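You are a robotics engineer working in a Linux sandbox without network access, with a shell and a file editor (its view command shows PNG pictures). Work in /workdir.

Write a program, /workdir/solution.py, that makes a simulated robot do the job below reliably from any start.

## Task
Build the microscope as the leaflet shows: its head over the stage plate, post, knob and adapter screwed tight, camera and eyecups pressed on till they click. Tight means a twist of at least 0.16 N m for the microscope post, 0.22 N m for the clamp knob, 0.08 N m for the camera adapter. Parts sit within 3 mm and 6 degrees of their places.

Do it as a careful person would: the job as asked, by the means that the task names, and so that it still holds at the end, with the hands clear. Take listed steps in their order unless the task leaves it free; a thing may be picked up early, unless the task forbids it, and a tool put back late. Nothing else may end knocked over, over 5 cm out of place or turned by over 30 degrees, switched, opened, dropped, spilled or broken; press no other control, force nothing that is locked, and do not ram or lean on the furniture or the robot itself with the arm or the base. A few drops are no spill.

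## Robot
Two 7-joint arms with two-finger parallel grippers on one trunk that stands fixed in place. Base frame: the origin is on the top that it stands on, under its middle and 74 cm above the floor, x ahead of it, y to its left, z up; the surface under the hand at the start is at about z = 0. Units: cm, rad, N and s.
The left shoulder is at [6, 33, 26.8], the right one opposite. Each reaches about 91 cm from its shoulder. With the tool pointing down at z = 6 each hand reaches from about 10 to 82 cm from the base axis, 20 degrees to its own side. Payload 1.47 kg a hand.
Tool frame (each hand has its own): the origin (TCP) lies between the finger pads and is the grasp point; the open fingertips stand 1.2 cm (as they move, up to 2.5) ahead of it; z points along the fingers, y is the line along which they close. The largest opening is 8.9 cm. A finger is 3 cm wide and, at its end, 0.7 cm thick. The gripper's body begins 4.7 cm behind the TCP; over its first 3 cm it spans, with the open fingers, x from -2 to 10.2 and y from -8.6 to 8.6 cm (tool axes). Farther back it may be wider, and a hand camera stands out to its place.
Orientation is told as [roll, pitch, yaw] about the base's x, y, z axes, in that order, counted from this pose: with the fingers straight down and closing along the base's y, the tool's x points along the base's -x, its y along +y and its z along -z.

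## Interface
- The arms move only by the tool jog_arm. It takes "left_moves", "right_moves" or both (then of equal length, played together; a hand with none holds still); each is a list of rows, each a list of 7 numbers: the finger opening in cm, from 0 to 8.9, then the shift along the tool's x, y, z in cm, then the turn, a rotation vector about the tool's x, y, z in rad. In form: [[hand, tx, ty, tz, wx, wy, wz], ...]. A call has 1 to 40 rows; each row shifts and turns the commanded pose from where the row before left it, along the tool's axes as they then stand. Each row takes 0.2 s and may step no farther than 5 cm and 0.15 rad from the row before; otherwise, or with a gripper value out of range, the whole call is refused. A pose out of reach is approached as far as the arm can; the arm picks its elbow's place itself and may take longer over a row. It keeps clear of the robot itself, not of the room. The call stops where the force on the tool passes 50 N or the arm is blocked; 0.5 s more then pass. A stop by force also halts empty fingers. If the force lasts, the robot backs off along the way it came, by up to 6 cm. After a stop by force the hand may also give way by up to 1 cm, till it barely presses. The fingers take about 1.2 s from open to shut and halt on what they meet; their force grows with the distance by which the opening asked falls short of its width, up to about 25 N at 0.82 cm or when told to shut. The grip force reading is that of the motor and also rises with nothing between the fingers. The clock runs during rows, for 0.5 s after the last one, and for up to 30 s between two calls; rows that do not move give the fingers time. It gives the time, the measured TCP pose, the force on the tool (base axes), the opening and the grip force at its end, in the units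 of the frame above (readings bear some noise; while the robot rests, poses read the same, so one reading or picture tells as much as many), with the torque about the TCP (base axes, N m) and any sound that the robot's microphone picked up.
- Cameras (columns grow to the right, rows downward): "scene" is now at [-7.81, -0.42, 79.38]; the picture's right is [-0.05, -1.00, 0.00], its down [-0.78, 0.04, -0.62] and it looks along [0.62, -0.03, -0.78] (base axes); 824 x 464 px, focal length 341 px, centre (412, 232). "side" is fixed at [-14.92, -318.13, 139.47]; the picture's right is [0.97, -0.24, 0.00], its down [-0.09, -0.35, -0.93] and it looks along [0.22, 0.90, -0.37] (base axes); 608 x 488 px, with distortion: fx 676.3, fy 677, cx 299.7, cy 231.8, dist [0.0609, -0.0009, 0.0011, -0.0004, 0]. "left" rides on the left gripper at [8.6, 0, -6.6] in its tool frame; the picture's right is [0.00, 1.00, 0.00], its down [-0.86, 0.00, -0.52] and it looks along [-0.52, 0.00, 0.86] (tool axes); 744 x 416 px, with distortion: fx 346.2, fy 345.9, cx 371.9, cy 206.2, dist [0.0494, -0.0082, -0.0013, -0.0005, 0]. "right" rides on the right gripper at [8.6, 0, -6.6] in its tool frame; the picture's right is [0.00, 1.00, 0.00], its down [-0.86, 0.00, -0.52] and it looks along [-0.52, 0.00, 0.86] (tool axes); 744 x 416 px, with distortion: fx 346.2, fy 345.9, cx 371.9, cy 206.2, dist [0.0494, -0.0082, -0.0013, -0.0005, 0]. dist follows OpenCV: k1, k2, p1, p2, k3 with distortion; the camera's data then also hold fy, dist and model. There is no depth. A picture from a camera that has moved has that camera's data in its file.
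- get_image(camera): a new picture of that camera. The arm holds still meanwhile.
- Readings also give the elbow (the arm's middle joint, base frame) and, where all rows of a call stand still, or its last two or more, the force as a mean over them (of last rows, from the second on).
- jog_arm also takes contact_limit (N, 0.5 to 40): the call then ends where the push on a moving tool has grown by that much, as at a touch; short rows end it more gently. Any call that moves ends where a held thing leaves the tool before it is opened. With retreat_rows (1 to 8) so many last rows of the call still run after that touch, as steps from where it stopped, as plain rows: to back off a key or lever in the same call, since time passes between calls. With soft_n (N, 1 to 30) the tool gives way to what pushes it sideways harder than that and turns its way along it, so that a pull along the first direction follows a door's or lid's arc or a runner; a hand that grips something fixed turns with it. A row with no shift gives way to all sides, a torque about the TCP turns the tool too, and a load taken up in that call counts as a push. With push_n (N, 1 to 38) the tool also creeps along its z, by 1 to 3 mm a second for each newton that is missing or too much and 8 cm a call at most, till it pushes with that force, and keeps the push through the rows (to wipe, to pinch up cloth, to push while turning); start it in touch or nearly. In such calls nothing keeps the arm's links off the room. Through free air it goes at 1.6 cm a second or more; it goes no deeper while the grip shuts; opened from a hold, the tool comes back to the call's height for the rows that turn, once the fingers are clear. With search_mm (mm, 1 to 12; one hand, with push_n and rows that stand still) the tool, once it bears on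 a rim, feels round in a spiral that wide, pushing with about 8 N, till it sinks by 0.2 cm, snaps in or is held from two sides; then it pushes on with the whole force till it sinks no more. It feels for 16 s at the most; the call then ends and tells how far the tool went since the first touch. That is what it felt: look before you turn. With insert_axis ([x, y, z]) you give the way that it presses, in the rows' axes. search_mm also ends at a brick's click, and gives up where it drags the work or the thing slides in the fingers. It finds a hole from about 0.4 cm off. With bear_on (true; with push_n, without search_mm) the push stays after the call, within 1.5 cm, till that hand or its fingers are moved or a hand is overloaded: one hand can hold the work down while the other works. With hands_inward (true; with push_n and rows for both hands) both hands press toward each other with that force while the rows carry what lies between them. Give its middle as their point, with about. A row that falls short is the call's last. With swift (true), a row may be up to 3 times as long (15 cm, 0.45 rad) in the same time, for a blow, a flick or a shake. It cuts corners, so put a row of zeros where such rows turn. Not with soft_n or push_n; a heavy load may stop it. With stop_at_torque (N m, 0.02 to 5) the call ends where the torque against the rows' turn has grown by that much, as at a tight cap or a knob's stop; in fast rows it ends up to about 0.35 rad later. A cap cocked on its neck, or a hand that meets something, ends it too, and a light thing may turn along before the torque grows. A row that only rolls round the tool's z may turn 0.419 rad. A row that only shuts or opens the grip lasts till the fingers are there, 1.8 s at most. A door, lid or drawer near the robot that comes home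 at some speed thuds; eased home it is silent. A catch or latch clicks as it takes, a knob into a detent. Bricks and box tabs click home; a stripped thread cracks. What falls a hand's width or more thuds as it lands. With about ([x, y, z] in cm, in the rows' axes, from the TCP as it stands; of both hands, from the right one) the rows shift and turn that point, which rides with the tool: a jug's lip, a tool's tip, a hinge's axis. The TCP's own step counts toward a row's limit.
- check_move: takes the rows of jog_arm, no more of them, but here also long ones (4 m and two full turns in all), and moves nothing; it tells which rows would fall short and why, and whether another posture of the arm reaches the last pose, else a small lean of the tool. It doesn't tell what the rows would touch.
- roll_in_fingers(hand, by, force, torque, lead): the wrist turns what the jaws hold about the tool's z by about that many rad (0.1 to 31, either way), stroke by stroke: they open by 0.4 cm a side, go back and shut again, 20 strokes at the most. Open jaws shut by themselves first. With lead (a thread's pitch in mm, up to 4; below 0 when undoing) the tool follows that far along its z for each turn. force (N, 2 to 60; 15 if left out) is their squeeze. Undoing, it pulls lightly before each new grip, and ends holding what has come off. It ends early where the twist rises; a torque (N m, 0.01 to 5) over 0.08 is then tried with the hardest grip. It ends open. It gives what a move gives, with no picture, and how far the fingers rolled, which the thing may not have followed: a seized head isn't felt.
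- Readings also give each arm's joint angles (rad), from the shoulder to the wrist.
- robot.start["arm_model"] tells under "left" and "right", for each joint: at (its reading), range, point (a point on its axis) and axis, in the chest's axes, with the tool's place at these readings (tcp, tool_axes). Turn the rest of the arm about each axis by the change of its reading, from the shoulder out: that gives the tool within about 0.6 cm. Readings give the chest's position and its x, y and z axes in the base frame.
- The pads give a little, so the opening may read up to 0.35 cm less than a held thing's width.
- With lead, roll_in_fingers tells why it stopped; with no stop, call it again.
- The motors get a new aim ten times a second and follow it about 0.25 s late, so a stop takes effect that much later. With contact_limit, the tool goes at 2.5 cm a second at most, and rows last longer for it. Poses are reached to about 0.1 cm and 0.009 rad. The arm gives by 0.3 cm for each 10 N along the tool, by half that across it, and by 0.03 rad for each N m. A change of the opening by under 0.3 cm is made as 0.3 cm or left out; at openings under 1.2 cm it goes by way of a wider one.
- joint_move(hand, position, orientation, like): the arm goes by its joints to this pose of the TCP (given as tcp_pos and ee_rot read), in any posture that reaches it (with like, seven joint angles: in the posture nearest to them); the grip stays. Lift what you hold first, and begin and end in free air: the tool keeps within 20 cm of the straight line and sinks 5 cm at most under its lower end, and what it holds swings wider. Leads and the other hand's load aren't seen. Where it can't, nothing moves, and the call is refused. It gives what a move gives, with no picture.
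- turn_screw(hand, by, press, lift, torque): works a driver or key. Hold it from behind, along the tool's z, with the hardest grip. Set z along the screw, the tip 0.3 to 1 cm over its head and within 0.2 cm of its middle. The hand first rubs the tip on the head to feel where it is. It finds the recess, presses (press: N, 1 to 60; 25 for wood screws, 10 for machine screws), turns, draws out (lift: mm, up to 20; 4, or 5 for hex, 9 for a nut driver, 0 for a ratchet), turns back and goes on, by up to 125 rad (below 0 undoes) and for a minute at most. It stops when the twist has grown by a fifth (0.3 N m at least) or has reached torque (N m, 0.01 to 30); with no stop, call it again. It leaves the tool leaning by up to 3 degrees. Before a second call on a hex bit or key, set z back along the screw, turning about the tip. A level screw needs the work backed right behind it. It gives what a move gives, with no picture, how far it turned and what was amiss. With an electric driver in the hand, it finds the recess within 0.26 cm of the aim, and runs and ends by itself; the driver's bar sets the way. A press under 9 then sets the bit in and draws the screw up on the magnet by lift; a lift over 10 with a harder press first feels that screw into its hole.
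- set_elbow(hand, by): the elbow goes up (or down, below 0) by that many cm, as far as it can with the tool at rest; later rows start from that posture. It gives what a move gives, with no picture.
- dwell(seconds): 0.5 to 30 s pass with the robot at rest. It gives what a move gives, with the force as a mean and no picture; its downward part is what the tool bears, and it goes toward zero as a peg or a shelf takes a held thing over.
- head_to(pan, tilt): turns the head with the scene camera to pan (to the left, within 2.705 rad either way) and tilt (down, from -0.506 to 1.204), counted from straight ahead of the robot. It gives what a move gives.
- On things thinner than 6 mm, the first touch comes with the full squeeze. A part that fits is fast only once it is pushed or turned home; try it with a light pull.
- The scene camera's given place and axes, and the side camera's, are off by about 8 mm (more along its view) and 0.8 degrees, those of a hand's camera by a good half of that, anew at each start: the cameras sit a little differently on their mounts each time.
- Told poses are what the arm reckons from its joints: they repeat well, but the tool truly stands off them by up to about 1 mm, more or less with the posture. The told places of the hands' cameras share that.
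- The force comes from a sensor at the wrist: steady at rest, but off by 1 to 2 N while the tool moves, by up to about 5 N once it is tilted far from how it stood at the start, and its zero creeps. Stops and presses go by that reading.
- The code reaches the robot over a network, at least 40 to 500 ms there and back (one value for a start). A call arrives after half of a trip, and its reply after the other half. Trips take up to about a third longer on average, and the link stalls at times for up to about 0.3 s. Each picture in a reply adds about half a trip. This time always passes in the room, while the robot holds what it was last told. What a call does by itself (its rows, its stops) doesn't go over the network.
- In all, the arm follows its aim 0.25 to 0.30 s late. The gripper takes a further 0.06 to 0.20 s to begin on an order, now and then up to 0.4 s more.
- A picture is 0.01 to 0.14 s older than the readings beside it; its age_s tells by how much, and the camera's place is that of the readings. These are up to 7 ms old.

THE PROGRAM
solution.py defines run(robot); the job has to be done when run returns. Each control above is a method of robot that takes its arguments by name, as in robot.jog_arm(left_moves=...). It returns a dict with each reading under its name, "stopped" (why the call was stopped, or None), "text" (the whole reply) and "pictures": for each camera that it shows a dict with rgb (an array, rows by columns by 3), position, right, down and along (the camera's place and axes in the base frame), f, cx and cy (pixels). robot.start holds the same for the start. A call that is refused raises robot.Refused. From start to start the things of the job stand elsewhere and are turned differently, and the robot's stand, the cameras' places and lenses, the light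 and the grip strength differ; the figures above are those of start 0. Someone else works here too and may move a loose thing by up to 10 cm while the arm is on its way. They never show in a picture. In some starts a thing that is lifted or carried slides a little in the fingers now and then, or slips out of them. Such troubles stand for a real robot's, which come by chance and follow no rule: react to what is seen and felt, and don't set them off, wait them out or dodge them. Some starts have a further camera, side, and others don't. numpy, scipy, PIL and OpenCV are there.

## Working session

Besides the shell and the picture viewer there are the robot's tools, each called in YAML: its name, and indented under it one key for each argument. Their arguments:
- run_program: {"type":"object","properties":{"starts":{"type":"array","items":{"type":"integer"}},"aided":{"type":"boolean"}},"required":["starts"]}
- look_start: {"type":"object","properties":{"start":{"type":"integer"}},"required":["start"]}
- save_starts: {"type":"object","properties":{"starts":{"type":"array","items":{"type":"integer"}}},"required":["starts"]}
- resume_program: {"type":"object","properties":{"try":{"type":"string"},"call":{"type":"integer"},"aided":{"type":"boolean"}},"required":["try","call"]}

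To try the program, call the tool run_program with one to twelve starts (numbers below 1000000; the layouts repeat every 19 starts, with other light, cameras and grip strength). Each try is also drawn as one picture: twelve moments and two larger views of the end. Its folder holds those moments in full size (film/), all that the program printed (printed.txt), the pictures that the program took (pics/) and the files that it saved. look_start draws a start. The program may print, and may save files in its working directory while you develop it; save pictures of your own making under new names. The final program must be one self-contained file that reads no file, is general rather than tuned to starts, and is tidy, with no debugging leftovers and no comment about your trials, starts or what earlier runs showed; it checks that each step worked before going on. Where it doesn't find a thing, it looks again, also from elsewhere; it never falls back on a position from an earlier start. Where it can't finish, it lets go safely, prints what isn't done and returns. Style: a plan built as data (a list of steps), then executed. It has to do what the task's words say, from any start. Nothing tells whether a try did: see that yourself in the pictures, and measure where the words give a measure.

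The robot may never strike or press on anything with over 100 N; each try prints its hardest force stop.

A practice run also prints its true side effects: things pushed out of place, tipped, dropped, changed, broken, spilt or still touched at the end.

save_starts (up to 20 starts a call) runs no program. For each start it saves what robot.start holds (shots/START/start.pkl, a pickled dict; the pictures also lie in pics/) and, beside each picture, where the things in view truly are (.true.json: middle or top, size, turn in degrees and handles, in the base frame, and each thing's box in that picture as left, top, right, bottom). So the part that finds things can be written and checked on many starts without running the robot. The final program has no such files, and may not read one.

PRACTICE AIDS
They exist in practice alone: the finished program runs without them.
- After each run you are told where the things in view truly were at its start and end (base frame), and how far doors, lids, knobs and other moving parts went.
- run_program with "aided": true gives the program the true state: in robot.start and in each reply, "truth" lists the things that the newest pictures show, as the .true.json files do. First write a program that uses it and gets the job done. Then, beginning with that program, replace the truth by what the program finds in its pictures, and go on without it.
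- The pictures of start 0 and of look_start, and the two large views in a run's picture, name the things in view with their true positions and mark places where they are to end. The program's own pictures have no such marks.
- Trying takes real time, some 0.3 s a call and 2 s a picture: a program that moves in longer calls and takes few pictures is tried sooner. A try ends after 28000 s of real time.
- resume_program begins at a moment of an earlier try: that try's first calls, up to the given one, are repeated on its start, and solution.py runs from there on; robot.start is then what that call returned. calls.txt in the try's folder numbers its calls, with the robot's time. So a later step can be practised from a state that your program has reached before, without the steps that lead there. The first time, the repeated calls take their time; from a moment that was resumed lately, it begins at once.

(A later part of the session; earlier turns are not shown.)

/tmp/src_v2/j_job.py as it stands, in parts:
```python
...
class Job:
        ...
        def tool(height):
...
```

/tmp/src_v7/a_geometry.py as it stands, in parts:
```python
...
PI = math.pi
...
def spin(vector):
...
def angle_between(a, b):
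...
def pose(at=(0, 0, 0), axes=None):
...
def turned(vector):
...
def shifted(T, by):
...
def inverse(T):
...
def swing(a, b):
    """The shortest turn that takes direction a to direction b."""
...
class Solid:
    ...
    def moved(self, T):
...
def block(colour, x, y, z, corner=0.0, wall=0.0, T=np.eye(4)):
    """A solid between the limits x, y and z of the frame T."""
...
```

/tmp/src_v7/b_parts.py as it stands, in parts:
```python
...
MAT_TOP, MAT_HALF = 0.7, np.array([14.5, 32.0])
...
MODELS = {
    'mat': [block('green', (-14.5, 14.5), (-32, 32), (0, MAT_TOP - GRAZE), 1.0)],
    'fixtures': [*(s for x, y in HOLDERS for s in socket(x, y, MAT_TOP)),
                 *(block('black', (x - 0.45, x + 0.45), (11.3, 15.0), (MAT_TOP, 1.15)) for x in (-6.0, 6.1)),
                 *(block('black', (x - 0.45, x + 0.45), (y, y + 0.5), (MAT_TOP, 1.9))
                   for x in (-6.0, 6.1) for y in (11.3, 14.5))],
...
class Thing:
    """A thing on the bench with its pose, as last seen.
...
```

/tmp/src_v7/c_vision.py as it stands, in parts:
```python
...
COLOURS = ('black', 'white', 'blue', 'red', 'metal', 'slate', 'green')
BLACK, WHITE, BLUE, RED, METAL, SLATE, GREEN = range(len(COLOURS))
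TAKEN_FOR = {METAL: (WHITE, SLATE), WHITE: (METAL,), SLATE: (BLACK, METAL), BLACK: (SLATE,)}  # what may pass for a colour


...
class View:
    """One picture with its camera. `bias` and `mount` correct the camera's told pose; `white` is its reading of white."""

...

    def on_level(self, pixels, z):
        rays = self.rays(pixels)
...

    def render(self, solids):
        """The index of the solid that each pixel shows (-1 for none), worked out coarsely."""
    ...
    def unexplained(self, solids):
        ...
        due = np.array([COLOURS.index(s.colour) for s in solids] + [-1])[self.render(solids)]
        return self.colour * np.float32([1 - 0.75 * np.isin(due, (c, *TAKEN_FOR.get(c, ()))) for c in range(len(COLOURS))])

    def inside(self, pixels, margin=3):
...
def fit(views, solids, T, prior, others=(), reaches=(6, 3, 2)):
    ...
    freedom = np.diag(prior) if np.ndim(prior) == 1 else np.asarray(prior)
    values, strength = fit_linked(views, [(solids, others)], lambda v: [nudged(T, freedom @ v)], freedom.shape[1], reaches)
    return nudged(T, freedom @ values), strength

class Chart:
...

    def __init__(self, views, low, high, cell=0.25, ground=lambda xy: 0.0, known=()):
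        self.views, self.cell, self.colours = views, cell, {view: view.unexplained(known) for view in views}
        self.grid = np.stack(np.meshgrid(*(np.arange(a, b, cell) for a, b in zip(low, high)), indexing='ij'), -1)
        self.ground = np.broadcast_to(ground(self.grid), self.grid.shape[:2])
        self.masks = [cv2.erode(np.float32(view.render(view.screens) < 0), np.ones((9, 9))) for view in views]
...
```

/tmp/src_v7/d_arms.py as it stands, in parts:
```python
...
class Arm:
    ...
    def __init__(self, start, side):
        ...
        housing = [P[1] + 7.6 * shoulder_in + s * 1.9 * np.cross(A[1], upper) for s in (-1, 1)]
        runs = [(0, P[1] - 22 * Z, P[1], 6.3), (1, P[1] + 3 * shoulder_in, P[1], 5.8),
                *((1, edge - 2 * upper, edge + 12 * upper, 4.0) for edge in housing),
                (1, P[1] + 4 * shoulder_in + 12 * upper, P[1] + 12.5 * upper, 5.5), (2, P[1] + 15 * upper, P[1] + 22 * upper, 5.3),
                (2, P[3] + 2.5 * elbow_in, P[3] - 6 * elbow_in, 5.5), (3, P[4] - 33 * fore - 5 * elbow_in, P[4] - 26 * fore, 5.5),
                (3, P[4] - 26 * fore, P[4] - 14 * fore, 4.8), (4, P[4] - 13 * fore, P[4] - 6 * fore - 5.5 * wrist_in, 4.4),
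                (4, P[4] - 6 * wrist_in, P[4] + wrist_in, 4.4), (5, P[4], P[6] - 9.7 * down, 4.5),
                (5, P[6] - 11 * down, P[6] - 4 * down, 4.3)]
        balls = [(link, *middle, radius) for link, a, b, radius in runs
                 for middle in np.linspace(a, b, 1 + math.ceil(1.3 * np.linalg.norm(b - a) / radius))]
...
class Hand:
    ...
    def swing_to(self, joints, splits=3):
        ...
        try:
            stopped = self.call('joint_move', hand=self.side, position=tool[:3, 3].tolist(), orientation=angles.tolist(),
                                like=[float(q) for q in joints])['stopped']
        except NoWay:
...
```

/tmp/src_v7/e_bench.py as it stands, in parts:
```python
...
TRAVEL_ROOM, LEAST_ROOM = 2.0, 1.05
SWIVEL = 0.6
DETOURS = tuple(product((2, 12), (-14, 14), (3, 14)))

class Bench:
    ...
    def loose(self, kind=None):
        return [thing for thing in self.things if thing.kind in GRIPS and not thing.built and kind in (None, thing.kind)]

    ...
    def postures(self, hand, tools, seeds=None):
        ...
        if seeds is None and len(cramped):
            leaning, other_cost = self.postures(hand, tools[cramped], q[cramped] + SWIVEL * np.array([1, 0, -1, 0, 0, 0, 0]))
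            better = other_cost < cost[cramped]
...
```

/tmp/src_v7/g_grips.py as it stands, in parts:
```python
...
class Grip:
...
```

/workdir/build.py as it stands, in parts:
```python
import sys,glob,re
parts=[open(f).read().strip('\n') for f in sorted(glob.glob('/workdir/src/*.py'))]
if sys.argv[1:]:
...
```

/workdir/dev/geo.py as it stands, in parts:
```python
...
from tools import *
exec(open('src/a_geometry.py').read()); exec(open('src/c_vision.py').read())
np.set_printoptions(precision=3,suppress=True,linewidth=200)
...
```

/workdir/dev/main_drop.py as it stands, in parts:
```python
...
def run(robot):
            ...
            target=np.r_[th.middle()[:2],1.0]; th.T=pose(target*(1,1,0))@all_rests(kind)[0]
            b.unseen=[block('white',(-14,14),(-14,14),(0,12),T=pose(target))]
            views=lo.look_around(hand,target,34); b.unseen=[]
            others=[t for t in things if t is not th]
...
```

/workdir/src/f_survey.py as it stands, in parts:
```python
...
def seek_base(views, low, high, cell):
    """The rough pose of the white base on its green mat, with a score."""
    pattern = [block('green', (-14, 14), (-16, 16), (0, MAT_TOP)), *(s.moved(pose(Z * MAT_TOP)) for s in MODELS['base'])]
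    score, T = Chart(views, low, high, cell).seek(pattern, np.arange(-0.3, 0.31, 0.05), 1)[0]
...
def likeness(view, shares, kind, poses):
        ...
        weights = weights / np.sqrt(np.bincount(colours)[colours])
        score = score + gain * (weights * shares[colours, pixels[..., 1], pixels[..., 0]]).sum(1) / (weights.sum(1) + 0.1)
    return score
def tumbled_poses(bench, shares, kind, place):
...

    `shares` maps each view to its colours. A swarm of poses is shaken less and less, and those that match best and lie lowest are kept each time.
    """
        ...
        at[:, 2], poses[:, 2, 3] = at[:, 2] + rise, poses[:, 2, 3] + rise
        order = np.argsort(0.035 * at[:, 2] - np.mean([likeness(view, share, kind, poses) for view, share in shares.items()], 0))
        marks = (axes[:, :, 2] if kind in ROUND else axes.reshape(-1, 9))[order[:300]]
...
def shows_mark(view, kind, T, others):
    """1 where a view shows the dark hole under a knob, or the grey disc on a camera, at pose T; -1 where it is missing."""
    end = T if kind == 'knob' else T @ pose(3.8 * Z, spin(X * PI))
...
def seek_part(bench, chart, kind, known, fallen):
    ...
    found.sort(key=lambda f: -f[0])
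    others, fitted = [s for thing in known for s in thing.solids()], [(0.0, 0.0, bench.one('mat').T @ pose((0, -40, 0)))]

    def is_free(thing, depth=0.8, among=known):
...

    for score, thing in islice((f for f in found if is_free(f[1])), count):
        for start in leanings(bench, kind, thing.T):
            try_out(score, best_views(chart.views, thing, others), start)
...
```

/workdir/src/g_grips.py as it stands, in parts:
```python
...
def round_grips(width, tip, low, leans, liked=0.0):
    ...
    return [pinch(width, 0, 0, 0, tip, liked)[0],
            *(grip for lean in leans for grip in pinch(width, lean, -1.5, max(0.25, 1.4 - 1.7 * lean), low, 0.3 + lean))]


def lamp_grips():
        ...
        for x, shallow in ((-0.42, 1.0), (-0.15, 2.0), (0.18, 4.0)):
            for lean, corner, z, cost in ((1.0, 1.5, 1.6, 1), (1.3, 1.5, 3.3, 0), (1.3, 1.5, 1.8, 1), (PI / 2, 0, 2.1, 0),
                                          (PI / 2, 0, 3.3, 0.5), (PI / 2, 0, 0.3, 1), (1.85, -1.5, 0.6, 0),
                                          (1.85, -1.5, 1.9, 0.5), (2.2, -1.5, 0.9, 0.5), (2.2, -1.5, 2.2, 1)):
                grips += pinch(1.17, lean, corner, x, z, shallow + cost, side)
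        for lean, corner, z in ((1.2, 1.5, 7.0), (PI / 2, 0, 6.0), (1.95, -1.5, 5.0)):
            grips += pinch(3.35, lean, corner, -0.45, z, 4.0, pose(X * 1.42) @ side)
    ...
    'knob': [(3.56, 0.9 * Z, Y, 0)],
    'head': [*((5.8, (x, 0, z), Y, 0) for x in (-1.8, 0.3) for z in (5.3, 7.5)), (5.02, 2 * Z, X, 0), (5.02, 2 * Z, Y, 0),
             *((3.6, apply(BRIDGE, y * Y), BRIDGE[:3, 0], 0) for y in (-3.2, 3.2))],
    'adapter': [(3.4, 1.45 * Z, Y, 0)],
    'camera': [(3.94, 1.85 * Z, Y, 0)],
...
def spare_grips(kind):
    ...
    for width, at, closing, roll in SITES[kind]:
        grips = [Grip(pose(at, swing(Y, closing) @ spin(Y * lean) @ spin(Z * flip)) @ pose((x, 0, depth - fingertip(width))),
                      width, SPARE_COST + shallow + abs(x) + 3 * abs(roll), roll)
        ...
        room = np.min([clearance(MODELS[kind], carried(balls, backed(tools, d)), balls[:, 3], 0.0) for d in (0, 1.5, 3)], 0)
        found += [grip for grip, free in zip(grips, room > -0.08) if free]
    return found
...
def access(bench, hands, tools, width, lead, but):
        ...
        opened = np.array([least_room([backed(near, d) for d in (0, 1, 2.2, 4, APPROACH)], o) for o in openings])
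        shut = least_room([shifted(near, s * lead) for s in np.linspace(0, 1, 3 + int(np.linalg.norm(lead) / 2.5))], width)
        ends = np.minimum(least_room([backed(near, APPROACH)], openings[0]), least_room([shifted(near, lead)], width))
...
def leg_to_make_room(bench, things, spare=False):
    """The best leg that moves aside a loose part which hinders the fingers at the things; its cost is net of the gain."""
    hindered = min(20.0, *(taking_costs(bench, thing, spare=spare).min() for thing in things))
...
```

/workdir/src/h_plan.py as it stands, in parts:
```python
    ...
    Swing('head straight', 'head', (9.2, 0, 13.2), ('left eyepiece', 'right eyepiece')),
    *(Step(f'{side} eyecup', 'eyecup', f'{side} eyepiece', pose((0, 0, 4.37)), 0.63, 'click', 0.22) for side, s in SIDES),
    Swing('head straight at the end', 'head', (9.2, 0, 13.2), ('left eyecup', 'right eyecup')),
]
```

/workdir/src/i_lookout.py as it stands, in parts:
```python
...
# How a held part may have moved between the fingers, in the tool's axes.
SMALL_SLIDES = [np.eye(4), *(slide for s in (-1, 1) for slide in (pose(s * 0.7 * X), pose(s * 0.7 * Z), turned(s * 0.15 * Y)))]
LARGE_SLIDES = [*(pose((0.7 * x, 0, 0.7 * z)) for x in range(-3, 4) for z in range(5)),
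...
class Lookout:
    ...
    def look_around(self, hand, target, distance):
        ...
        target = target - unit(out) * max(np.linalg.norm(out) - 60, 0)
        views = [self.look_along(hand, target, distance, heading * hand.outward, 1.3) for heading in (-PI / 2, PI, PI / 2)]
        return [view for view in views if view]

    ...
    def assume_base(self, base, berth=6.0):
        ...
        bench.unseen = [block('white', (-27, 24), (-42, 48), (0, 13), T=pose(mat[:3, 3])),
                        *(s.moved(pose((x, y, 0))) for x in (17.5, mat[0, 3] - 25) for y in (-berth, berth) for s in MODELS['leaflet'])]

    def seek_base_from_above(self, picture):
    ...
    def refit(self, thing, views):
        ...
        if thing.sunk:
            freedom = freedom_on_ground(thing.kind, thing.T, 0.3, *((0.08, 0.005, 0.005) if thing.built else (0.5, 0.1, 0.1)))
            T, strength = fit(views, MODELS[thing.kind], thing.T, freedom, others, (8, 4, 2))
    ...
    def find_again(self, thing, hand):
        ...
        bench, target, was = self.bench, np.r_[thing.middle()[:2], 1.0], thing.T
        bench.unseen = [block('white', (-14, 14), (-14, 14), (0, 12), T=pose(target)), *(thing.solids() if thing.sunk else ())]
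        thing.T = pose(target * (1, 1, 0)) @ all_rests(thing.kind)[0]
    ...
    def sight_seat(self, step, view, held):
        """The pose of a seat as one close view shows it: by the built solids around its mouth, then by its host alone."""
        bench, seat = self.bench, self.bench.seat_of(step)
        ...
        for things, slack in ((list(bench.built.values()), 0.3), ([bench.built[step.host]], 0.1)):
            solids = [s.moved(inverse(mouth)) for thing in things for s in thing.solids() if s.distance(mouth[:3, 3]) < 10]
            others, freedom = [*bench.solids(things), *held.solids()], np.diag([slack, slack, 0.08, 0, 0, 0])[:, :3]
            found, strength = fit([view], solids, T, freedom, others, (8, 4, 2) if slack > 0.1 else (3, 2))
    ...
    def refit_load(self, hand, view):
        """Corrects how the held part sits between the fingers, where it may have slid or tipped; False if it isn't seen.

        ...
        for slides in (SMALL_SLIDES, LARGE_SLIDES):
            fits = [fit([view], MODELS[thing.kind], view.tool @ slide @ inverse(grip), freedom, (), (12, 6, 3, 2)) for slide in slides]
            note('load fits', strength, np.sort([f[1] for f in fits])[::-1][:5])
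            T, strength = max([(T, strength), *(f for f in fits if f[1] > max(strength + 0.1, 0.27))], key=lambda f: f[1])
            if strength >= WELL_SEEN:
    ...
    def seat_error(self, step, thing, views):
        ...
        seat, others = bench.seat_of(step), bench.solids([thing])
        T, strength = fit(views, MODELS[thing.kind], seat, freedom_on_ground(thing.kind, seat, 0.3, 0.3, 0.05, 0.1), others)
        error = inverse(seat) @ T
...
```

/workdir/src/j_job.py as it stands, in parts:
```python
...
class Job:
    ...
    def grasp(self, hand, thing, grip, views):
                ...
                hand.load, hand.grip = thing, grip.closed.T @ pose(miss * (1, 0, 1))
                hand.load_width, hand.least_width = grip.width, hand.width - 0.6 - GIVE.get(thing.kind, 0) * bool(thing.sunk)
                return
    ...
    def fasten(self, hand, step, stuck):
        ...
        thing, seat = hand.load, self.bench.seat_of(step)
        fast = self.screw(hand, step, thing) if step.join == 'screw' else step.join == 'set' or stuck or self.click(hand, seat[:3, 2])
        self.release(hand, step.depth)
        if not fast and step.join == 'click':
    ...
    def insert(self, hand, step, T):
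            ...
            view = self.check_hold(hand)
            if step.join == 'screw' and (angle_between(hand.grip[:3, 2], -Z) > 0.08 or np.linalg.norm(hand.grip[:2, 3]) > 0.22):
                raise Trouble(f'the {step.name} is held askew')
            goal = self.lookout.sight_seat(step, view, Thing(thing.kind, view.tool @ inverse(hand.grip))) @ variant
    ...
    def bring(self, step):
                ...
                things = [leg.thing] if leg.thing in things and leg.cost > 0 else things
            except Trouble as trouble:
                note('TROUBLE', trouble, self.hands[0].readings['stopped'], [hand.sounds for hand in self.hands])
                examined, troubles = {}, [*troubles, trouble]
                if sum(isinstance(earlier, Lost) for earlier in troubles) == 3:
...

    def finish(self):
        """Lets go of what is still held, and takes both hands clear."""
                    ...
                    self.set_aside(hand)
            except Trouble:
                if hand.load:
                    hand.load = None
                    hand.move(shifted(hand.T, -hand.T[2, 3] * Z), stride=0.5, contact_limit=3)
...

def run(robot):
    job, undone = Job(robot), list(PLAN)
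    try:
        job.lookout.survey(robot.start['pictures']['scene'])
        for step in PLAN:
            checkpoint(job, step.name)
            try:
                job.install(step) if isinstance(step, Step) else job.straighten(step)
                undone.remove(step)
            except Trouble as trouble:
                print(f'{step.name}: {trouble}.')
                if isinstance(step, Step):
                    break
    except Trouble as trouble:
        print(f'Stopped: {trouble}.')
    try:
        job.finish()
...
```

```bash
cd /workdir && cat > /tmp/e5.py <<'EOF'
exec(open('dev/ed.py').read())
import re
def rsub(f,a,b):
    f='/workdir/src/'+f; s=open(f).read(); open(f,'w').write(re.sub(a,b,s))
rsub('c_vision.py',r'\btrial\b','guess'); rsub('f_survey.py',r'\btrial\b','guess')
sub('c_vision.py',"""BLACK, WHITE, BLUE, RED, METAL, SLATE, GREEN = range(len(COLOURS))
TAKEN_FOR = {METAL: (WHITE, SLATE), WHITE: (METAL,), SLATE: (BLACK, METAL), BLACK: (SLATE,)}  # what may pass for a colour
""","""BLACK, WHITE, BLUE, METAL, SLATE = map(COLOURS.index, ('black', 'white', 'blue', 'metal', 'slate'))
TAKEN_FOR = {METAL: (WHITE, SLATE), WHITE: (METAL,), SLATE: (BLACK, METAL), BLACK: (SLATE,)}  # colours that look alike
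""")
sub('c_vision.py','''"""One picture with its camera. `bias` and `mount` correct the camera's told pose; `white` is its reading of white."""''',
 '''"""One picture with its camera, whose told pose `bias` and `mount` correct; `white` is how it reads white."""''')
between_('c_vision.py','    def on_level(','    def render(','')
sub('c_vision.py',"""        return self.colour * np.float32([1 - 0.75 * np.isin(due, (c, *TAKEN_FOR.get(c, ()))) for c in range(len(COLOURS))])
""","""        explained = [np.isin(due, (colour, *TAKEN_FOR.get(colour, ()))) for colour in range(len(COLOURS))]
        return self.colour * (1 - 0.75 * np.float32(explained))
""")
sub('c_vision.py',"""    values, strength = fit_linked(views, [(solids, others)], lambda v: [nudged(T, freedom @ v)], freedom.shape[1], reaches)
""","""    values, strength = fit_linked(views, [(solids, others)], lambda guess: [nudged(T, freedom @ guess)],
                                  freedom.shape[1], reaches)
""")
sub('c_vision.py',"ground=lambda xy: 0.0, known=()):","ground=None, known=()):")
sub('c_vision.py',"np.broadcast_to(ground(self.grid), self.grid.shape[:2])","np.broadcast_to(ground(self.grid) if ground else 0.0, self.grid.shape[:2])")
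between_('d_arms.py',"                (1, P[1] + 4 * shoulder_in","                (4, P[4] - 6 * wrist_in","""                (1, P[1] + 4 * shoulder_in + 12 * upper, P[1] + 12.5 * upper, 5.5),
                (2, P[1] + 15 * upper, P[1] + 22 * upper, 5.3), (2, P[3] + 2.5 * elbow_in, P[3] - 6 * elbow_in, 5.5),
                (3, P[4] - 33 * fore - 5 * elbow_in, P[4] - 26 * fore, 5.5),
                (3, P[4] - 26 * fore, P[4] - 14 * fore, 4.8),
                (4, P[4] - 13 * fore, P[4] - 6 * fore - 5.5 * wrist_in, 4.4),
""")
sub('d_arms.py',"""        runs = [(0,""","""        # Each stretch of the arm: its link, its two ends and its radius.
        stretches = [(0,""")
s=open('src/d_arms.py').read(); i=s.index('        stretches = [(0,'); j=s.index('        balls = [(link')
blk=s[i:j].split('\n'); blk=[blk[0]]+[('     '+l if l else l) for l in blk[1:]]
open('src/d_arms.py','w').write(s[:i]+'\n'.join(blk)+s[j:].replace('radius in runs','radius in stretches'))
sub('d_arms.py',"""(2, P[1] + 15 * upper, P[1] + 22 * upper, 5.3), (2,""","""(2, P[1] + 15 * upper, P[1] + 22 * upper, 5.3),
                     (2,""")
sub('d_arms.py',"""            stopped = self.call('joint_move', hand=self.side, position=tool[:3, 3].tolist(), orientation=angles.tolist(),
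                                like=[float(q) for q in joints])['stopped']""","""            stopped = self.call('joint_move', hand=self.side, position=tool[:3, 3].tolist(),
                                orientation=angles.tolist(), like=[float(q) for q in joints])['stopped']""")
sub('e_bench.py',"""        return [thing for thing in self.things if thing.kind in GRIPS and not thing.built and kind in (None, thing.kind)]""",
"""        parts = [thing for thing in self.things if thing.kind in GRIPS and not thing.built]
        return [part for part in parts if kind in (None, part.kind)]""")
sub('e_bench.py',"""            leaning, other_cost = self.postures(hand, tools[cramped], q[cramped] + SWIVEL * np.array([1, 0, -1, 0, 0, 0, 0]))""",
"""            leaning, other_cost = self.postures(hand, tools[cramped], q[cramped] + SWIVEL)""")
sub('e_bench.py',"SWIVEL = 0.6\n","SWIVEL = np.array([0.6, 0, -0.6, 0, 0, 0, 0])\n")
sub('f_survey.py',"""    pattern = [block('green', (-14, 14), (-16, 16), (0, MAT_TOP)), *(s.moved(pose(Z * MAT_TOP)) for s in MODELS['base'])]""",
"""    pattern = [block('green', (-14, 14), (-16, 16), (0, MAT_TOP)), *Thing('base', pose(Z * MAT_TOP)).solids()]""")
sub('f_survey.py',"""        score = score + gain * (weights * shares[colours, pixels[..., 1], pixels[..., 0]]).sum(1) / (weights.sum(1) + 0.1)""",
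"""        shown = shares[colours, pixels[..., 1], pixels[..., 0]]
        score = score + gain * (weights * shown).sum(1) / (weights.sum(1) + 0.1)""")
sub('f_survey.py',"""    `shares` maps each view to its colours. A swarm of poses is shaken less and less, and those that match best and lie lowest are kept each time.""",
"""    `shares` maps each view to its colours. A swarm of poses is shaken less and less, and each time those that match
    best and lie lowest are kept.""")
sub('f_survey.py',"""        order = np.argsort(0.035 * at[:, 2] - np.mean([likeness(view, share, kind, poses) for view, share in shares.items()], 0))""",
"""        match = np.mean([likeness(view, share, kind, poses) for view, share in shares.items()], 0)
        order = np.argsort(0.035 * at[:, 2] - match)""")
sub('f_survey.py','''"""1 where a view shows the dark hole under a knob, or the grey disc on a camera, at pose T; -1 where it is missing."""''',
'''"""1 where a view shows the dark hole under a knob or the grey disc on a camera at pose T, -1 where it lacks."""''')
sub('f_survey.py',"""    others, fitted = [s for thing in known for s in thing.solids()], [(0.0, 0.0, bench.one('mat').T @ pose((0, -40, 0)))]
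""","""    others = [s for thing in known for s in thing.solids()]
""")
sub('f_survey.py',"""    for score, thing in islice((f for f in found if is_free(f[1])), count):
""","""    likeliest = list(islice((f for f in found if is_free(f[1])), count))
    fitted = [(0.0, 0.0, (likeliest or found)[0][1].T)]
    for score, thing in likeliest:
""")
sub('g_grips.py',"""            *(grip for lean in leans for grip in pinch(width, lean, -1.5, max(0.25, 1.4 - 1.7 * lean), low, 0.3 + lean))]""",
"""            *(grip for lean in leans
              for grip in pinch(width, lean, -1.5, max(0.25, 1.4 - 1.7 * lean), low, 0.3 + lean))]""")
between_('g_grips.py',"            for lean, corner, z, cost in ((1.0, 1.5, 1.6, 1)","                grips += pinch(1.17, lean, corner, x, z","""            for lean, corner, z, cost in ((1.0, 1.5, 1.6, 1), (1.3, 1.5, 3.3, 0), (1.3, 1.5, 1.8, 1),
                                          (PI / 2, 0, 2.1, 0), (PI / 2, 0, 3.3, 0.5), (PI / 2, 0, 0.3, 1),
                                          (1.85, -1.5, 0.6, 0), (1.85, -1.5, 1.9, 0.5),
                                          (2.2, -1.5, 0.9, 0.5), (2.2, -1.5, 2.2, 1)):
""")
sub('g_grips.py',"""for z in (5.3, 7.5)), (5.02, 2 * Z, X, 0), (5.02, 2 * Z, Y, 0),
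""","""for z in (5.3, 7.5)),
             (5.02, 2 * Z, X, 0), (5.02, 2 * Z, Y, 0),
""")
between_('g_grips.py',"        grips = [Grip(pose(at, swing(Y, closing)","        found += [grip for grip, free","""        grips = []
        for lean, flip, x in product(np.arange(16) * PI / 8, (0, PI), (-1, 0, 1)):
            site = pose(at, swing(Y, closing) @ spin(Y * lean) @ spin(Z * flip))
            cost = SPARE_COST + abs(x) + 3 * abs(roll)
            grips += [Grip(site @ pose((x, 0, depth - fingertip(width))), width, cost + shallow, roll)
                      for depth, shallow in ((0.3, 3.0), (0.8, 1.0), (1.5, 0.0))]
        tools, balls = np.array([grip.T for grip in grips]), gripper_balls(width)
        room = np.min([clearance(MODELS[kind], carried(balls, backed(tools, distance)), balls[:, 3], 0.0)
                       for distance in (0, 1.5, 3)], 0)
""")
sub('g_grips.py',"""        shut = least_room([shifted(near, s * lead) for s in np.linspace(0, 1, 3 + int(np.linalg.norm(lead) / 2.5))], width)""",
"""        stops = np.linspace(0 * lead, lead, 3 + int(np.linalg.norm(lead) / 2.5))
        shut = least_room([shifted(near, stop) for stop in stops], width)""")
sub('g_grips.py','''"""The best leg that moves aside a loose part which hinders the fingers at the things; its cost is net of the gain."""''',
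'''"""The best leg that moves a loose part out of the fingers' way to the things; its cost is net of the gain."""''')
sub('h_plan.py',"""0.63, 'click', 0.22) for side, s in SIDES),""","""0.63, 'click', 0.22)
      for side, _ in SIDES),""")
sub('i_lookout.py',"""SMALL_SLIDES = [np.eye(4), *(slide for s in (-1, 1) for slide in (pose(s * 0.7 * X), pose(s * 0.7 * Z), turned(s * 0.15 * Y)))]""",
"""SMALL_SLIDES = [np.eye(4), *(pose(s * 0.7 * axis) for s in (-1, 1) for axis in (X, Z)),
                *(turned(s * 0.15 * Y) for s in (-1, 1))]""")
sub('i_lookout.py',"""        views = [self.look_along(hand, target, distance, heading * hand.outward, 1.3) for heading in (-PI / 2, PI, PI / 2)]""",
"""        views = [self.look_along(hand, target, distance, heading * hand.outward, 1.3)
                 for heading in (-PI / 2, PI, PI / 2)]""")
sub('i_lookout.py',"""                        *(s.moved(pose((x, y, 0))) for x in (17.5, mat[0, 3] - 25) for y in (-berth, berth) for s in MODELS['leaflet'])]""",
"""                        *(s.moved(pose((x, y, 0))) for x in (17.5, mat[0, 3] - 25) for y in (-berth, berth)
                          for s in MODELS['leaflet'])]""")
sub('i_lookout.py',"""            freedom = freedom_on_ground(thing.kind, thing.T, 0.3, *((0.08, 0.005, 0.005) if thing.built else (0.5, 0.1, 0.1)))""",
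"""            play = (0.08, 0.005, 0.005) if thing.built else (0.5, 0.1, 0.1)
            freedom = freedom_on_ground(thing.kind, thing.T, 0.3, *play)""")
sub('i_lookout.py',"""T=pose(target)), *(thing.solids() if thing.sunk else ())]""","""T=pose(target))]
        bench.unseen += thing.solids() if thing.sunk else []""")
sub('i_lookout.py','''"""The pose of a seat as one close view shows it: by the built solids around its mouth, then by its host alone."""''',
'''"""The pose of a seat as a close view shows it: by the built solids around its mouth, then by its host."""''')
sub('i_lookout.py',"""            solids = [s.moved(inverse(mouth)) for thing in things for s in thing.solids() if s.distance(mouth[:3, 3]) < 10]""",
"""            solids = [s.moved(inverse(mouth)) for thing in things for s in thing.solids()
                      if s.distance(mouth[:3, 3]) < 10]""")
sub('i_lookout.py','''"""Corrects how the held part sits between the fingers, where it may have slid or tipped; False if it isn't seen.''',
'''"""Corrects how the held part sits in the fingers, where it may have slid or tipped; False if it isn't seen.''')
sub('i_lookout.py',"""            fits = [fit([view], MODELS[thing.kind], view.tool @ slide @ inverse(grip), freedom, (), (12, 6, 3, 2)) for slide in slides]""",
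"""            fits = [fit([view], MODELS[thing.kind], view.tool @ slide @ inverse(grip), freedom, (), (12, 6, 3, 2))
                    for slide in slides]""")
sub('i_lookout.py',"""            T, strength = max([(T, strength), *(f for f in fits if f[1] > max(strength + 0.1, 0.27))], key=lambda f: f[1])""",
"""            better = [f for f in fits if f[1] > max(strength + 0.1, 0.27)]
            T, strength = max([(T, strength), *better], key=lambda f: f[1])""")
sub('i_lookout.py',"""        T, strength = fit(views, MODELS[thing.kind], seat, freedom_on_ground(thing.kind, seat, 0.3, 0.3, 0.05, 0.1), others)""",
"""        freedom = freedom_on_ground(thing.kind, seat, 0.3, 0.3, 0.05, 0.1)
        T, strength = fit(views, MODELS[thing.kind], seat, freedom, others)""")
sub('j_job.py',"""                hand.load_width, hand.least_width = grip.width, hand.width - 0.6 - GIVE.get(thing.kind, 0) * bool(thing.sunk)""",
"""                hand.load_width = grip.width
                hand.least_width = hand.width - 0.6 - GIVE.get(thing.kind, 0) * bool(thing.sunk)""")
sub('j_job.py',"""        fast = self.screw(hand, step, thing) if step.join == 'screw' else step.join == 'set' or stuck or self.click(hand, seat[:3, 2])
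""","""        if step.join == 'screw':
            fast = self.screw(hand, step, thing)
        else:
            fast = step.join == 'set' or stuck or self.click(hand, seat[:3, 2])
""")
sub('j_job.py',"""            if step.join == 'screw' and (angle_between(hand.grip[:3, 2], -Z) > 0.08 or np.linalg.norm(hand.grip[:2, 3]) > 0.22):
""","""            askew = angle_between(hand.grip[:3, 2], -Z) > 0.08 or np.linalg.norm(hand.grip[:2, 3]) > 0.22
            if askew and step.join == 'screw':
""")
sub('j_job.py',"""            except Trouble as trouble:
                note('TROUBLE', trouble)
                thing.failed""","""            except Trouble:
                note('TROUBLE', __import__('sys').exception())
                thing.failed""")
between_('j_job.py','def run(robot):',None,'''def run(robot):
    job, undone = Job(robot), list(PLAN)
    try:
        job.lookout.survey(robot.start['pictures']['scene'])
        for step in PLAN:
            checkpoint(job, step.name)
            if job.attempt(step):
                undone.remove(step)
            elif isinstance(step, Step):
                break
    except Trouble as trouble:
        print(f'Stopped: {trouble}.')
    finally:
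        job.finish()
        print(f'Not done: {", ".join(step.name for step in undone)}.' if undone else 'The microscope is built.')
''')
between_('j_job.py','    def finish(','def run(robot):','''    # ---- the plan's steps and its end

    def attempt(self, step):
        """Carries out a step of the plan; tells whether it has been done."""
        try:
            (self.install if isinstance(step, Step) else self.straighten)(step)
        except Trouble as trouble:
            print(f'{step.name}: {trouble}.')
            return False
        return True

    def let_go(self, hand):
        """Sets a held part aside or, failing that, lowers it onto whatever is under it."""
        with suppress(Trouble):
            self.set_aside(hand)
        if hand.load:
            hand.load = None
            hand.move(shifted(hand.T, -hand.T[2, 3] * Z), stride=0.5, contact_limit=3)
            self.back_off(hand)

    def finish(self):
        """Lets go of what is still held, and takes both hands clear."""
        for hand in sorted(self.hands, key=lambda hand: hand.load is None):
            try:
                if hand.load:
                    self.let_go(hand)
                if self.bench.things:
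                    self.bench.park(hand)
            except Trouble as trouble:
                print(f'The {hand.side} hand is not clear: {trouble}.')


''')
EOF
python3 /tmp/e5.py && python3 build.py && python3 dev/lint.py; grep -n '.\{121,\}' src/*.py | grep -v ' note('; grep -n 'on_level\|GREEN\|RED\b' dev/env.py dev/drops.py dev/rec.py | head
```

```text
unused global _
UNDEFINED move {'stride'}
2443 lines; 0 over 120
```

```bash
cd /workdir && cp -r src /tmp/src_v8
python3 build.py rec
```

```text
(no output)
```

run_program:
  starts: [76,77,80,81,82,83,84,85,86,87,88,89]
  aided: true

```text
start 76: the program ran to its end; ended at 1639 s after 605 calls; force stops 0; side effects: none; picture: runs/032_start76/film.png
truly, at the start (base frame, cm): stage plate middle [67.4, 12.9, 0.9], turned -157.0 degrees; spot lamp middle [68.2, -27.0, 0.9], turned -13.0 degrees; spot lamp middle [60.7, -39.5, 1.2], turned 28.0 degrees; spacer sleeve middle [59.1, -22.6, 6.2], turned -30.0 degrees; focus arm middle [45.9, -23.5, 3.7], turned 90.0 degrees; microscope head middle [44.5, -36.9, 6.6], turned -65.0 degrees; eyepiece middle [40.3, 10.8, 3.2], turned -22.0 degrees; eyepiece middle [46.2, 10.5, 3.2], turned 128.0 degrees; microscope post middle [51.3, 5.2, 2.4], turned 90.0 degrees; clamp knob middle [68.4, 24.2, 1.0], turned 25.0 degrees; eyecup middle [54.7, 11.5, 1.5], turned 90.0 degrees; eyecup middle [60.2, 12.1, 1.5], turned 13.0 degrees; camera adapter middle [48.1, 18.5, 2.6], turned -3.0 degrees; microscope camera middle [52.1, 30.3, 1.9], turned 86.0 degrees; microscope base middle [51.5, -8.0, 2.2], turned 90.0 degrees; microscope leaflet middle [25.8, -18.7, 13.3], turned 90.0 degrees
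truly, at the end (base frame, cm): stage plate middle [52.0, -8.1, 2.7], turned 158.0 degrees; spot lamp middle [52.0, -13.0, 6.1], turned 90.0 degrees; spot lamp middle [52.0, -3.1, 6.1], turned -90.0 degrees; spacer sleeve middle [43.6, -8.0, 7.8], turned -32.0 degrees; focus arm middle [48.5, -8.0, 16.3], turned 89.0 degrees; microscope head middle [54.2, -8.1, 17.0], turned 90.0 degrees; eyepiece middle [59.3, -5.0, 22.3], turned 31.0 degrees; eyepiece middle [59.3, -11.2, 22.3], turned -163.0 degrees; microscope post middle [43.6, -8.0, 11.4], turned 67.0 degrees; clamp knob middle [43.6, -8.0, 20.2], turned -42.0 degrees; eyecup middle [61.2, -5.0, 24.2], turned 91.0 degrees; eyecup middle [61.2, -11.2, 24.2], turned 64.0 degrees; camera adapter middle [52.0, -8.1, 21.8], turned -93.0 degrees; microscope camera middle [52.0, -8.1, 24.8], turned -47.0 degrees
The microscope is built.
cpu 192

start 77: the simulator could not run this start; take another

start 80: the simulator could not run this start; take another

start 81: the program ran to its end; ended at 1641 s after 684 calls; force stops 0; side effects: none; picture: runs/032_start81/film.png
truly, at the start (base frame, cm): stage plate middle [39.9, 20.4, 1.1], turned -103.0 degrees; spot lamp middle [62.9, -23.4, 1.5], turned 15.0 degrees; spot lamp middle [67.0, -29.9, 1.2], turned 105.0 degrees; spacer sleeve middle [57.8, -22.1, 6.2], turned -29.0 degrees; focus arm middle [45.9, -23.5, 3.7], turned 90.0 degrees; microscope head middle [39.1, -37.5, 6.6], turned -87.0 degrees; eyepiece middle [39.7, 12.3, 3.2], turned 140.0 degrees; eyepiece middle [48.0, 11.5, 3.2], turned 90.0 degrees; microscope post middle [51.3, 5.1, 2.4], turned 90.0 degrees; clamp knob middle [51.5, 31.1, 1.0], turned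 -125.0 degrees; eyecup middle [54.7, 11.5, 1.5], turned 90.0 degrees; eyecup middle [61.5, 11.5, 1.5], turned 90.0 degrees; camera adapter middle [68.8, -7.0, 1.9], turned 100.0 degrees; microscope camera middle [60.1, 25.0, 2.4], turned -21.0 degrees; microscope leaflet middle [23.2, 0.3, 13.3], turned 89.0 degrees
truly, at the end (base frame, cm): stage plate middle [52.1, -8.0, 2.7], turned -104.0 degrees; spot lamp middle [52.0, -13.0, 6.1], turned 90.0 degrees; spot lamp middle [52.1, -3.1, 6.1], turned -90.0 degrees; spacer sleeve middle [43.6, -8.0, 7.8], turned 18.0 degrees; focus arm middle [48.5, -8.0, 16.3], turned 90.0 degrees; microscope head middle [54.2, -8.1, 17.0], turned 90.0 degrees; eyepiece middle [59.3, -11.2, 22.3], turned 85.0 degrees; eyepiece middle [59.3, -5.0, 22.3], turned 137.0 degrees; microscope post middle [43.7, -8.0, 11.4], turned 69.0 degrees; clamp knob middle [43.7, -8.0, 20.2], turned -134.0 degrees; eyecup middle [61.2, -11.2, 24.2], turned 118.0 degrees; eyecup middle [61.2, -5.0, 24.2], turned 82.0 degrees; camera adapter middle [52.0, -8.1, 21.8], turned 101.0 degrees; microscope camera middle [52.0, -8.1, 24.8], turned -152.0 degrees
truly, parts that move: postal box right front ear turns from 90 (shut) to 0 (open) degrees: -0 at the start, -0 to -0 on the way, -0 at the end; postal box wall top turns from 90 (shut) to 0 (open) degrees: -0 at the start, -0 to -0 on the way, -0 at the end; postal box inner wall turns from 90 (shut) to 0 (open) degrees: 0 at the start, 0 to 0 on the way, 0 at the end; postal box front wall turns from 90 (shut) to 0 (open) degrees: -0 at the start, -0 to -0 on the way, -0 at the end
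The microscope is built.
cpu 208

start 82: the program ran to its end; ended at 1861 s after 667 calls; force stops 0; side effects: none; picture: runs/032_start82/film.png
truly, at the start (base frame, cm): stage plate middle [36.4, 35.7, 0.8], turned -66.0 degrees; spot lamp middle [65.3, -16.3, 1.5], turned -21.0 degrees; spot lamp middle [66.6, 3.8, 1.3], turned -59.0 degrees; spacer sleeve middle [61.5, -13.5, 6.2], turned 90.0 degrees; focus arm middle [45.9, -13.5, 3.7], turned 90.0 degrees; microscope head middle [50.4, -25.9, 6.6], turned -18.0 degrees; eyepiece middle [41.5, 21.5, 3.2], turned 90.0 degrees; eyepiece middle [48.0, 21.5, 3.2], turned 90.0 degrees; microscope post middle [51.2, 15.2, 2.4], turned 90.0 degrees; clamp knob middle [65.4, 38.6, 1.0], turned -1.0 degrees; eyecup middle [54.5, 22.8, 1.5], turned -133.0 degrees; eyecup middle [61.5, 21.5, 1.5], turned 90.0 degrees; camera adapter middle [69.7, 24.8, 1.9], turned 149.0 degrees; microscope camera middle [53.0, 33.2, 2.6], turned -1.0 degrees; microscope base middle [51.5, 2.0, 2.2], turned 90.0 degrees; work tray middle [51.5, 2.0, 1.1], turned 90.0 degrees
truly, at the end (base frame, cm): stage plate middle [51.9, 1.9, 2.7], turned -67.0 degrees; spot lamp middle [51.8, -3.0, 6.1], turned 89.0 degrees; spot lamp middle [52.0, 6.9, 6.1], turned -91.0 degrees; spacer sleeve middle [43.5, 2.1, 7.8], turned 74.0 degrees; focus arm middle [48.4, 2.1, 16.3], turned 90.0 degrees; microscope head middle [54.1, 2.1, 17.0], turned 90.0 degrees; eyepiece middle [59.2, -1.0, 22.3], turned 146.0 degrees; eyepiece middle [59.2, 5.2, 22.3], turned 153.0 degrees; microscope post middle [43.5, 2.1, 11.4], turned -136.0 degrees; clamp knob middle [43.5, 2.1, 20.2], turned -27.0 degrees; eyecup middle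 [61.1, 5.2, 24.2], turned -116.0 degrees; eyecup middle [61.1, -1.0, 24.2], turned 60.0 degrees; camera adapter middle [51.9, 2.1, 21.8], turned 149.0 degrees; microscope camera middle [51.9, 2.1, 24.8], turned -45.0 degrees
The microscope is built.
cpu 168

start 83: the program ran to its end; ended at 1808 s after 674 calls; force stops 0; side effects: none; picture: runs/032_start83/film.png
truly, at the start (base frame, cm): stage plate middle [47.3, 37.9, 0.4], turned -98.0 degrees; spot lamp middle [63.4, -21.3, 1.5], turned 102.0 degrees; spot lamp middle [69.4, -1.5, 0.8], turned -135.0 degrees; spacer sleeve middle [62.7, -10.9, 6.2], turned -154.0 degrees; focus arm middle [45.9, -13.5, 3.7], turned 90.0 degrees; microscope head middle [41.2, -27.5, 6.6], turned 158.0 degrees; eyepiece middle [41.5, 21.5, 3.2], turned 90.0 degrees; eyepiece middle [48.0, 21.5, 3.2], turned 90.0 degrees; microscope post middle [51.3, 15.1, 2.4], turned 90.0 degrees; clamp knob middle [57.2, 35.0, 1.4], turned -129.0 degrees; eyecup middle [54.7, 21.5, 1.5], turned 90.0 degrees; eyecup middle [63.0, 20.5, 1.5], turned -145.0 degrees; camera adapter middle [69.4, 14.4, 1.9], turned 167.0 degrees; microscope camera middle [67.5, 33.2, 2.3], turned -13.0 degrees; microscope base middle [51.5, 2.0, 2.2], turned 90.0 degrees; work tray middle [51.5, 2.0, 1.1], turned 90.0 degrees
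truly, at the end (base frame, cm): stage plate middle [52.0, 1.9, 2.7], turned -112.0 degrees; spot lamp middle [52.0, -3.0, 6.1], turned 90.0 degrees; spot lamp middle [52.0, 6.9, 6.1], turned -90.0 degrees; spacer sleeve middle [43.6, 1.9, 7.8], turned -153.0 degrees; focus arm middle [48.5, 1.9, 16.3], turned 89.0 degrees; microscope head middle [54.1, 1.9, 17.0], turned 91.0 degrees; eyepiece middle [59.3, -1.1, 22.3], turned 144.0 degrees; eyepiece middle [59.2, 5.1, 22.3], turned 132.0 degrees; microscope post middle [43.6, 1.9, 11.4], turned 76.0 degrees; clamp knob middle [43.6, 1.9, 20.2], turned 78.0 degrees; eyecup middle [61.1, 5.1, 24.2], turned 91.0 degrees; eyecup middle [61.2, -1.1, 24.2], turned -149.0 degrees; camera adapter middle [51.9, 1.9, 21.8], turned 132.0 degrees; microscope camera middle [51.9, 1.9, 24.8], turned -51.0 degrees
The microscope is built.
cpu 180

start 84: the program ran to its end; ended at 1375 s after 564 calls; force stops 0; side effects: none; picture: runs/032_start84/film.png
truly, at the start (base frame, cm): stage plate middle [52.1, 19.9, 1.1], turned -20.0 degrees; spot lamp middle [59.9, -34.3, 1.5], turned -35.0 degrees; spot lamp middle [70.0, -37.5, 0.8], turned 152.0 degrees; spacer sleeve middle [58.3, -21.7, 6.2], turned 92.0 degrees; focus arm middle [45.9, -23.5, 3.7], turned 90.0 degrees; microscope head middle [42.5, -39.9, 6.6], turned 5.0 degrees; eyepiece middle [42.7, 10.2, 3.2], turned -34.0 degrees; eyepiece middle [48.0, 11.5, 3.2], turned 90.0 degrees; microscope post middle [51.3, 5.1, 2.4], turned 90.0 degrees; clamp knob middle [44.4, 25.7, 1.3], turned 175.0 degrees; eyecup middle [54.7, 11.5, 1.5], turned 90.0 degrees; eyecup middle [61.5, 11.5, 1.5], turned 90.0 degrees; camera adapter middle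 [65.9, -9.4, 2.6], turned 90.0 degrees; microscope camera middle [65.9, 20.9, 2.6], turned 25.0 degrees; microscope base middle [51.5, -8.0, 2.2], turned 90.0 degrees; work tray middle [51.5, -8.0, 1.1], turned 90.0 degrees
truly, at the end (base frame, cm): stage plate middle [52.0, -7.9, 2.7], turned -50.0 degrees; spot lamp middle [52.1, -3.0, 6.1], turned -90.0 degrees; spot lamp middle [52.1, -12.9, 6.1], turned 90.0 degrees; spacer sleeve middle [43.7, -7.9, 7.8], turned 123.0 degrees; focus arm middle [48.5, -8.0, 16.3], turned 90.0 degrees; microscope head middle [54.2, -8.0, 17.0], turned 89.0 degrees; eyepiece middle [59.3, -5.0, 22.3], turned 30.0 degrees; eyepiece middle [59.2, -11.2, 22.3], turned 126.0 degrees; microscope post middle [43.6, -8.0, 11.4], turned -12.0 degrees; clamp knob middle [43.6, -8.0, 20.2], turned 49.0 degrees; eyecup middle [61.2, -5.0, 24.2], turned 79.0 degrees; eyecup middle [61.1, -11.2, 24.2], turned 115.0 degrees; camera adapter middle [52.0, -8.0, 21.8], turned 14.0 degrees; microscope camera middle [52.0, -8.0, 24.8], turned -6.0 degrees
The microscope is built.
cpu 177

start 85: the simulator could not run this start; take another

start 86: the simulator could not run this start; take another

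start 87: the program ran to its end; ended at 1841 s after 650 calls; force stops 0; side effects: none; picture: runs/032_start87/film.png
truly, at the start (base frame, cm): stage plate middle [32.5, 24.2, 0.4], turned -92.0 degrees; spot lamp middle [66.2, -12.0, 1.3], turned -138.0 degrees; spot lamp middle [67.5, -16.1, 1.4], turned -159.0 degrees; spacer sleeve middle [57.8, -11.1, 6.2], turned -18.0 degrees; focus arm middle [45.9, -13.5, 3.7], turned 90.0 degrees; microscope head middle [45.5, -25.4, 6.6], turned 174.0 degrees; eyepiece middle [41.5, 21.5, 3.2], turned 90.0 degrees; eyepiece middle [48.0, 21.5, 3.2], turned 90.0 degrees; microscope post middle [51.3, 15.1, 2.4], turned 90.0 degrees; clamp knob middle [61.3, 34.7, 1.5], turned 13.0 degrees; eyecup middle [54.7, 21.5, 1.5], turned 90.0 degrees; eyecup middle [60.5, 20.1, 1.5], turned -88.0 degrees; camera adapter middle [66.9, 12.1, 2.4], turned -60.0 degrees; microscope camera middle [50.0, 35.6, 2.3], turned -63.0 degrees; microscope leaflet middle [19.9, -3.5, 13.3], turned 79.0 degrees; microscope base middle [51.5, 2.0, 2.2], turned 90.0 degrees
truly, at the end (base frame, cm): stage plate middle [52.1, 2.0, 2.7], turned -108.0 degrees; spot lamp middle [52.1, 6.9, 6.1], turned -90.0 degrees; spot lamp middle [52.0, -3.0, 6.1], turned 90.0 degrees; spacer sleeve middle [43.7, 2.0, 7.8], turned -63.0 degrees; focus arm middle [48.5, 2.0, 16.3], turned 90.0 degrees; microscope head middle [54.2, 2.0, 17.0], turned 90.0 degrees; eyepiece middle [59.3, 5.1, 22.3], turned -59.0 degrees; eyepiece middle [59.4, -1.0, 22.4], turned 180.0 degrees; microscope post middle [43.6, 2.0, 11.4], turned -124.0 degrees; clamp knob middle [43.6, 2.0, 20.2], turned 15.0 degrees; eyecup middle [61.2, 5.2, 24.2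], turned 88.0 degrees; eyecup middle [61.3, -1.0, 24.2], turned -109.0 degrees; camera adapter middle [52.0, 2.0, 21.8], turned 52.0 degrees; microscope camera middle [52.0, 2.0, 24.8], turned -177.0 degrees
The microscope is built.
cpu 209

start 88: the simulator could not run this start; take another

start 89: the simulator could not run this start; take another
```

```bash
cd /workdir && df -h . /tmp | cat && free -m && ls runs | tail -30 && grep 'TROUBLE\|STOP' runs/032_*/notes.txt | head -40
```

```text
Filesystem      Size  Used Avail Use% Mounted on
/dev/vda        252G  4.9G   77G   6% /
/dev/vda        252G  4.9G   77G   6% /
               total        used        free      shared  buff/cache   available
Mem:            3984         354        3532          13         331        3630
Swap:              0           0           0
027_start48
027_start49
027_start50
027_start51
027_start52
028_start53
028_start54
029_start55
029_start56
029_start59
029_start60
030_start55
031_start72
031_start73
031_start74
031_start75
031_start78
031_start79
032_start76
032_start77
032_start80
032_start81
032_start82
032_start83
032_start84
032_start85
032_start86
032_start87
032_start88
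032_start89
runs/032_start81/notes.txt:[50] TROUBLE the right hand finds no way with the stage plate None ['', '']
runs/032_start81/notes.txt:[105] TROUBLE the fingers missed the lamp None ['', '']
runs/032_start81/notes.txt:[468] STOP joint_move stopped (left hand): the held thing left the tool; the commanded pose is now the measured one
runs/032_start81/notes.txt:[468] TROUBLE the camera has slipped stopped (left hand): the held thing left the tool; the commanded pose is now the measured one ['thud', '']
runs/032_start82/notes.txt:[275] TROUBLE not seated
runs/032_start83/notes.txt:[175] TROUBLE the right lamp does not go in None ['', '']
runs/032_start83/notes.txt:[457] STOP jog_arm stopped in row 6 (left hand): the held thing left the tool; the commanded pose is now the measured one
runs/032_start83/notes.txt:[457] TROUBLE the adapter has slipped stopped in row 6 (left hand): the held thing left the tool; the commanded pose is now the measured one ['', '']
runs/032_start84/notes.txt:[47] TROUBLE the fingers missed the stage plate None ['', '']
runs/032_start84/notes.txt:[60] STOP jog_arm stopped in row 1 (right hand): the held thing left the tool; the commanded pose is now the measured one
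runs/032_start84/notes.txt:[62] TROUBLE the fingers missed the stage plate None ['', '']
```

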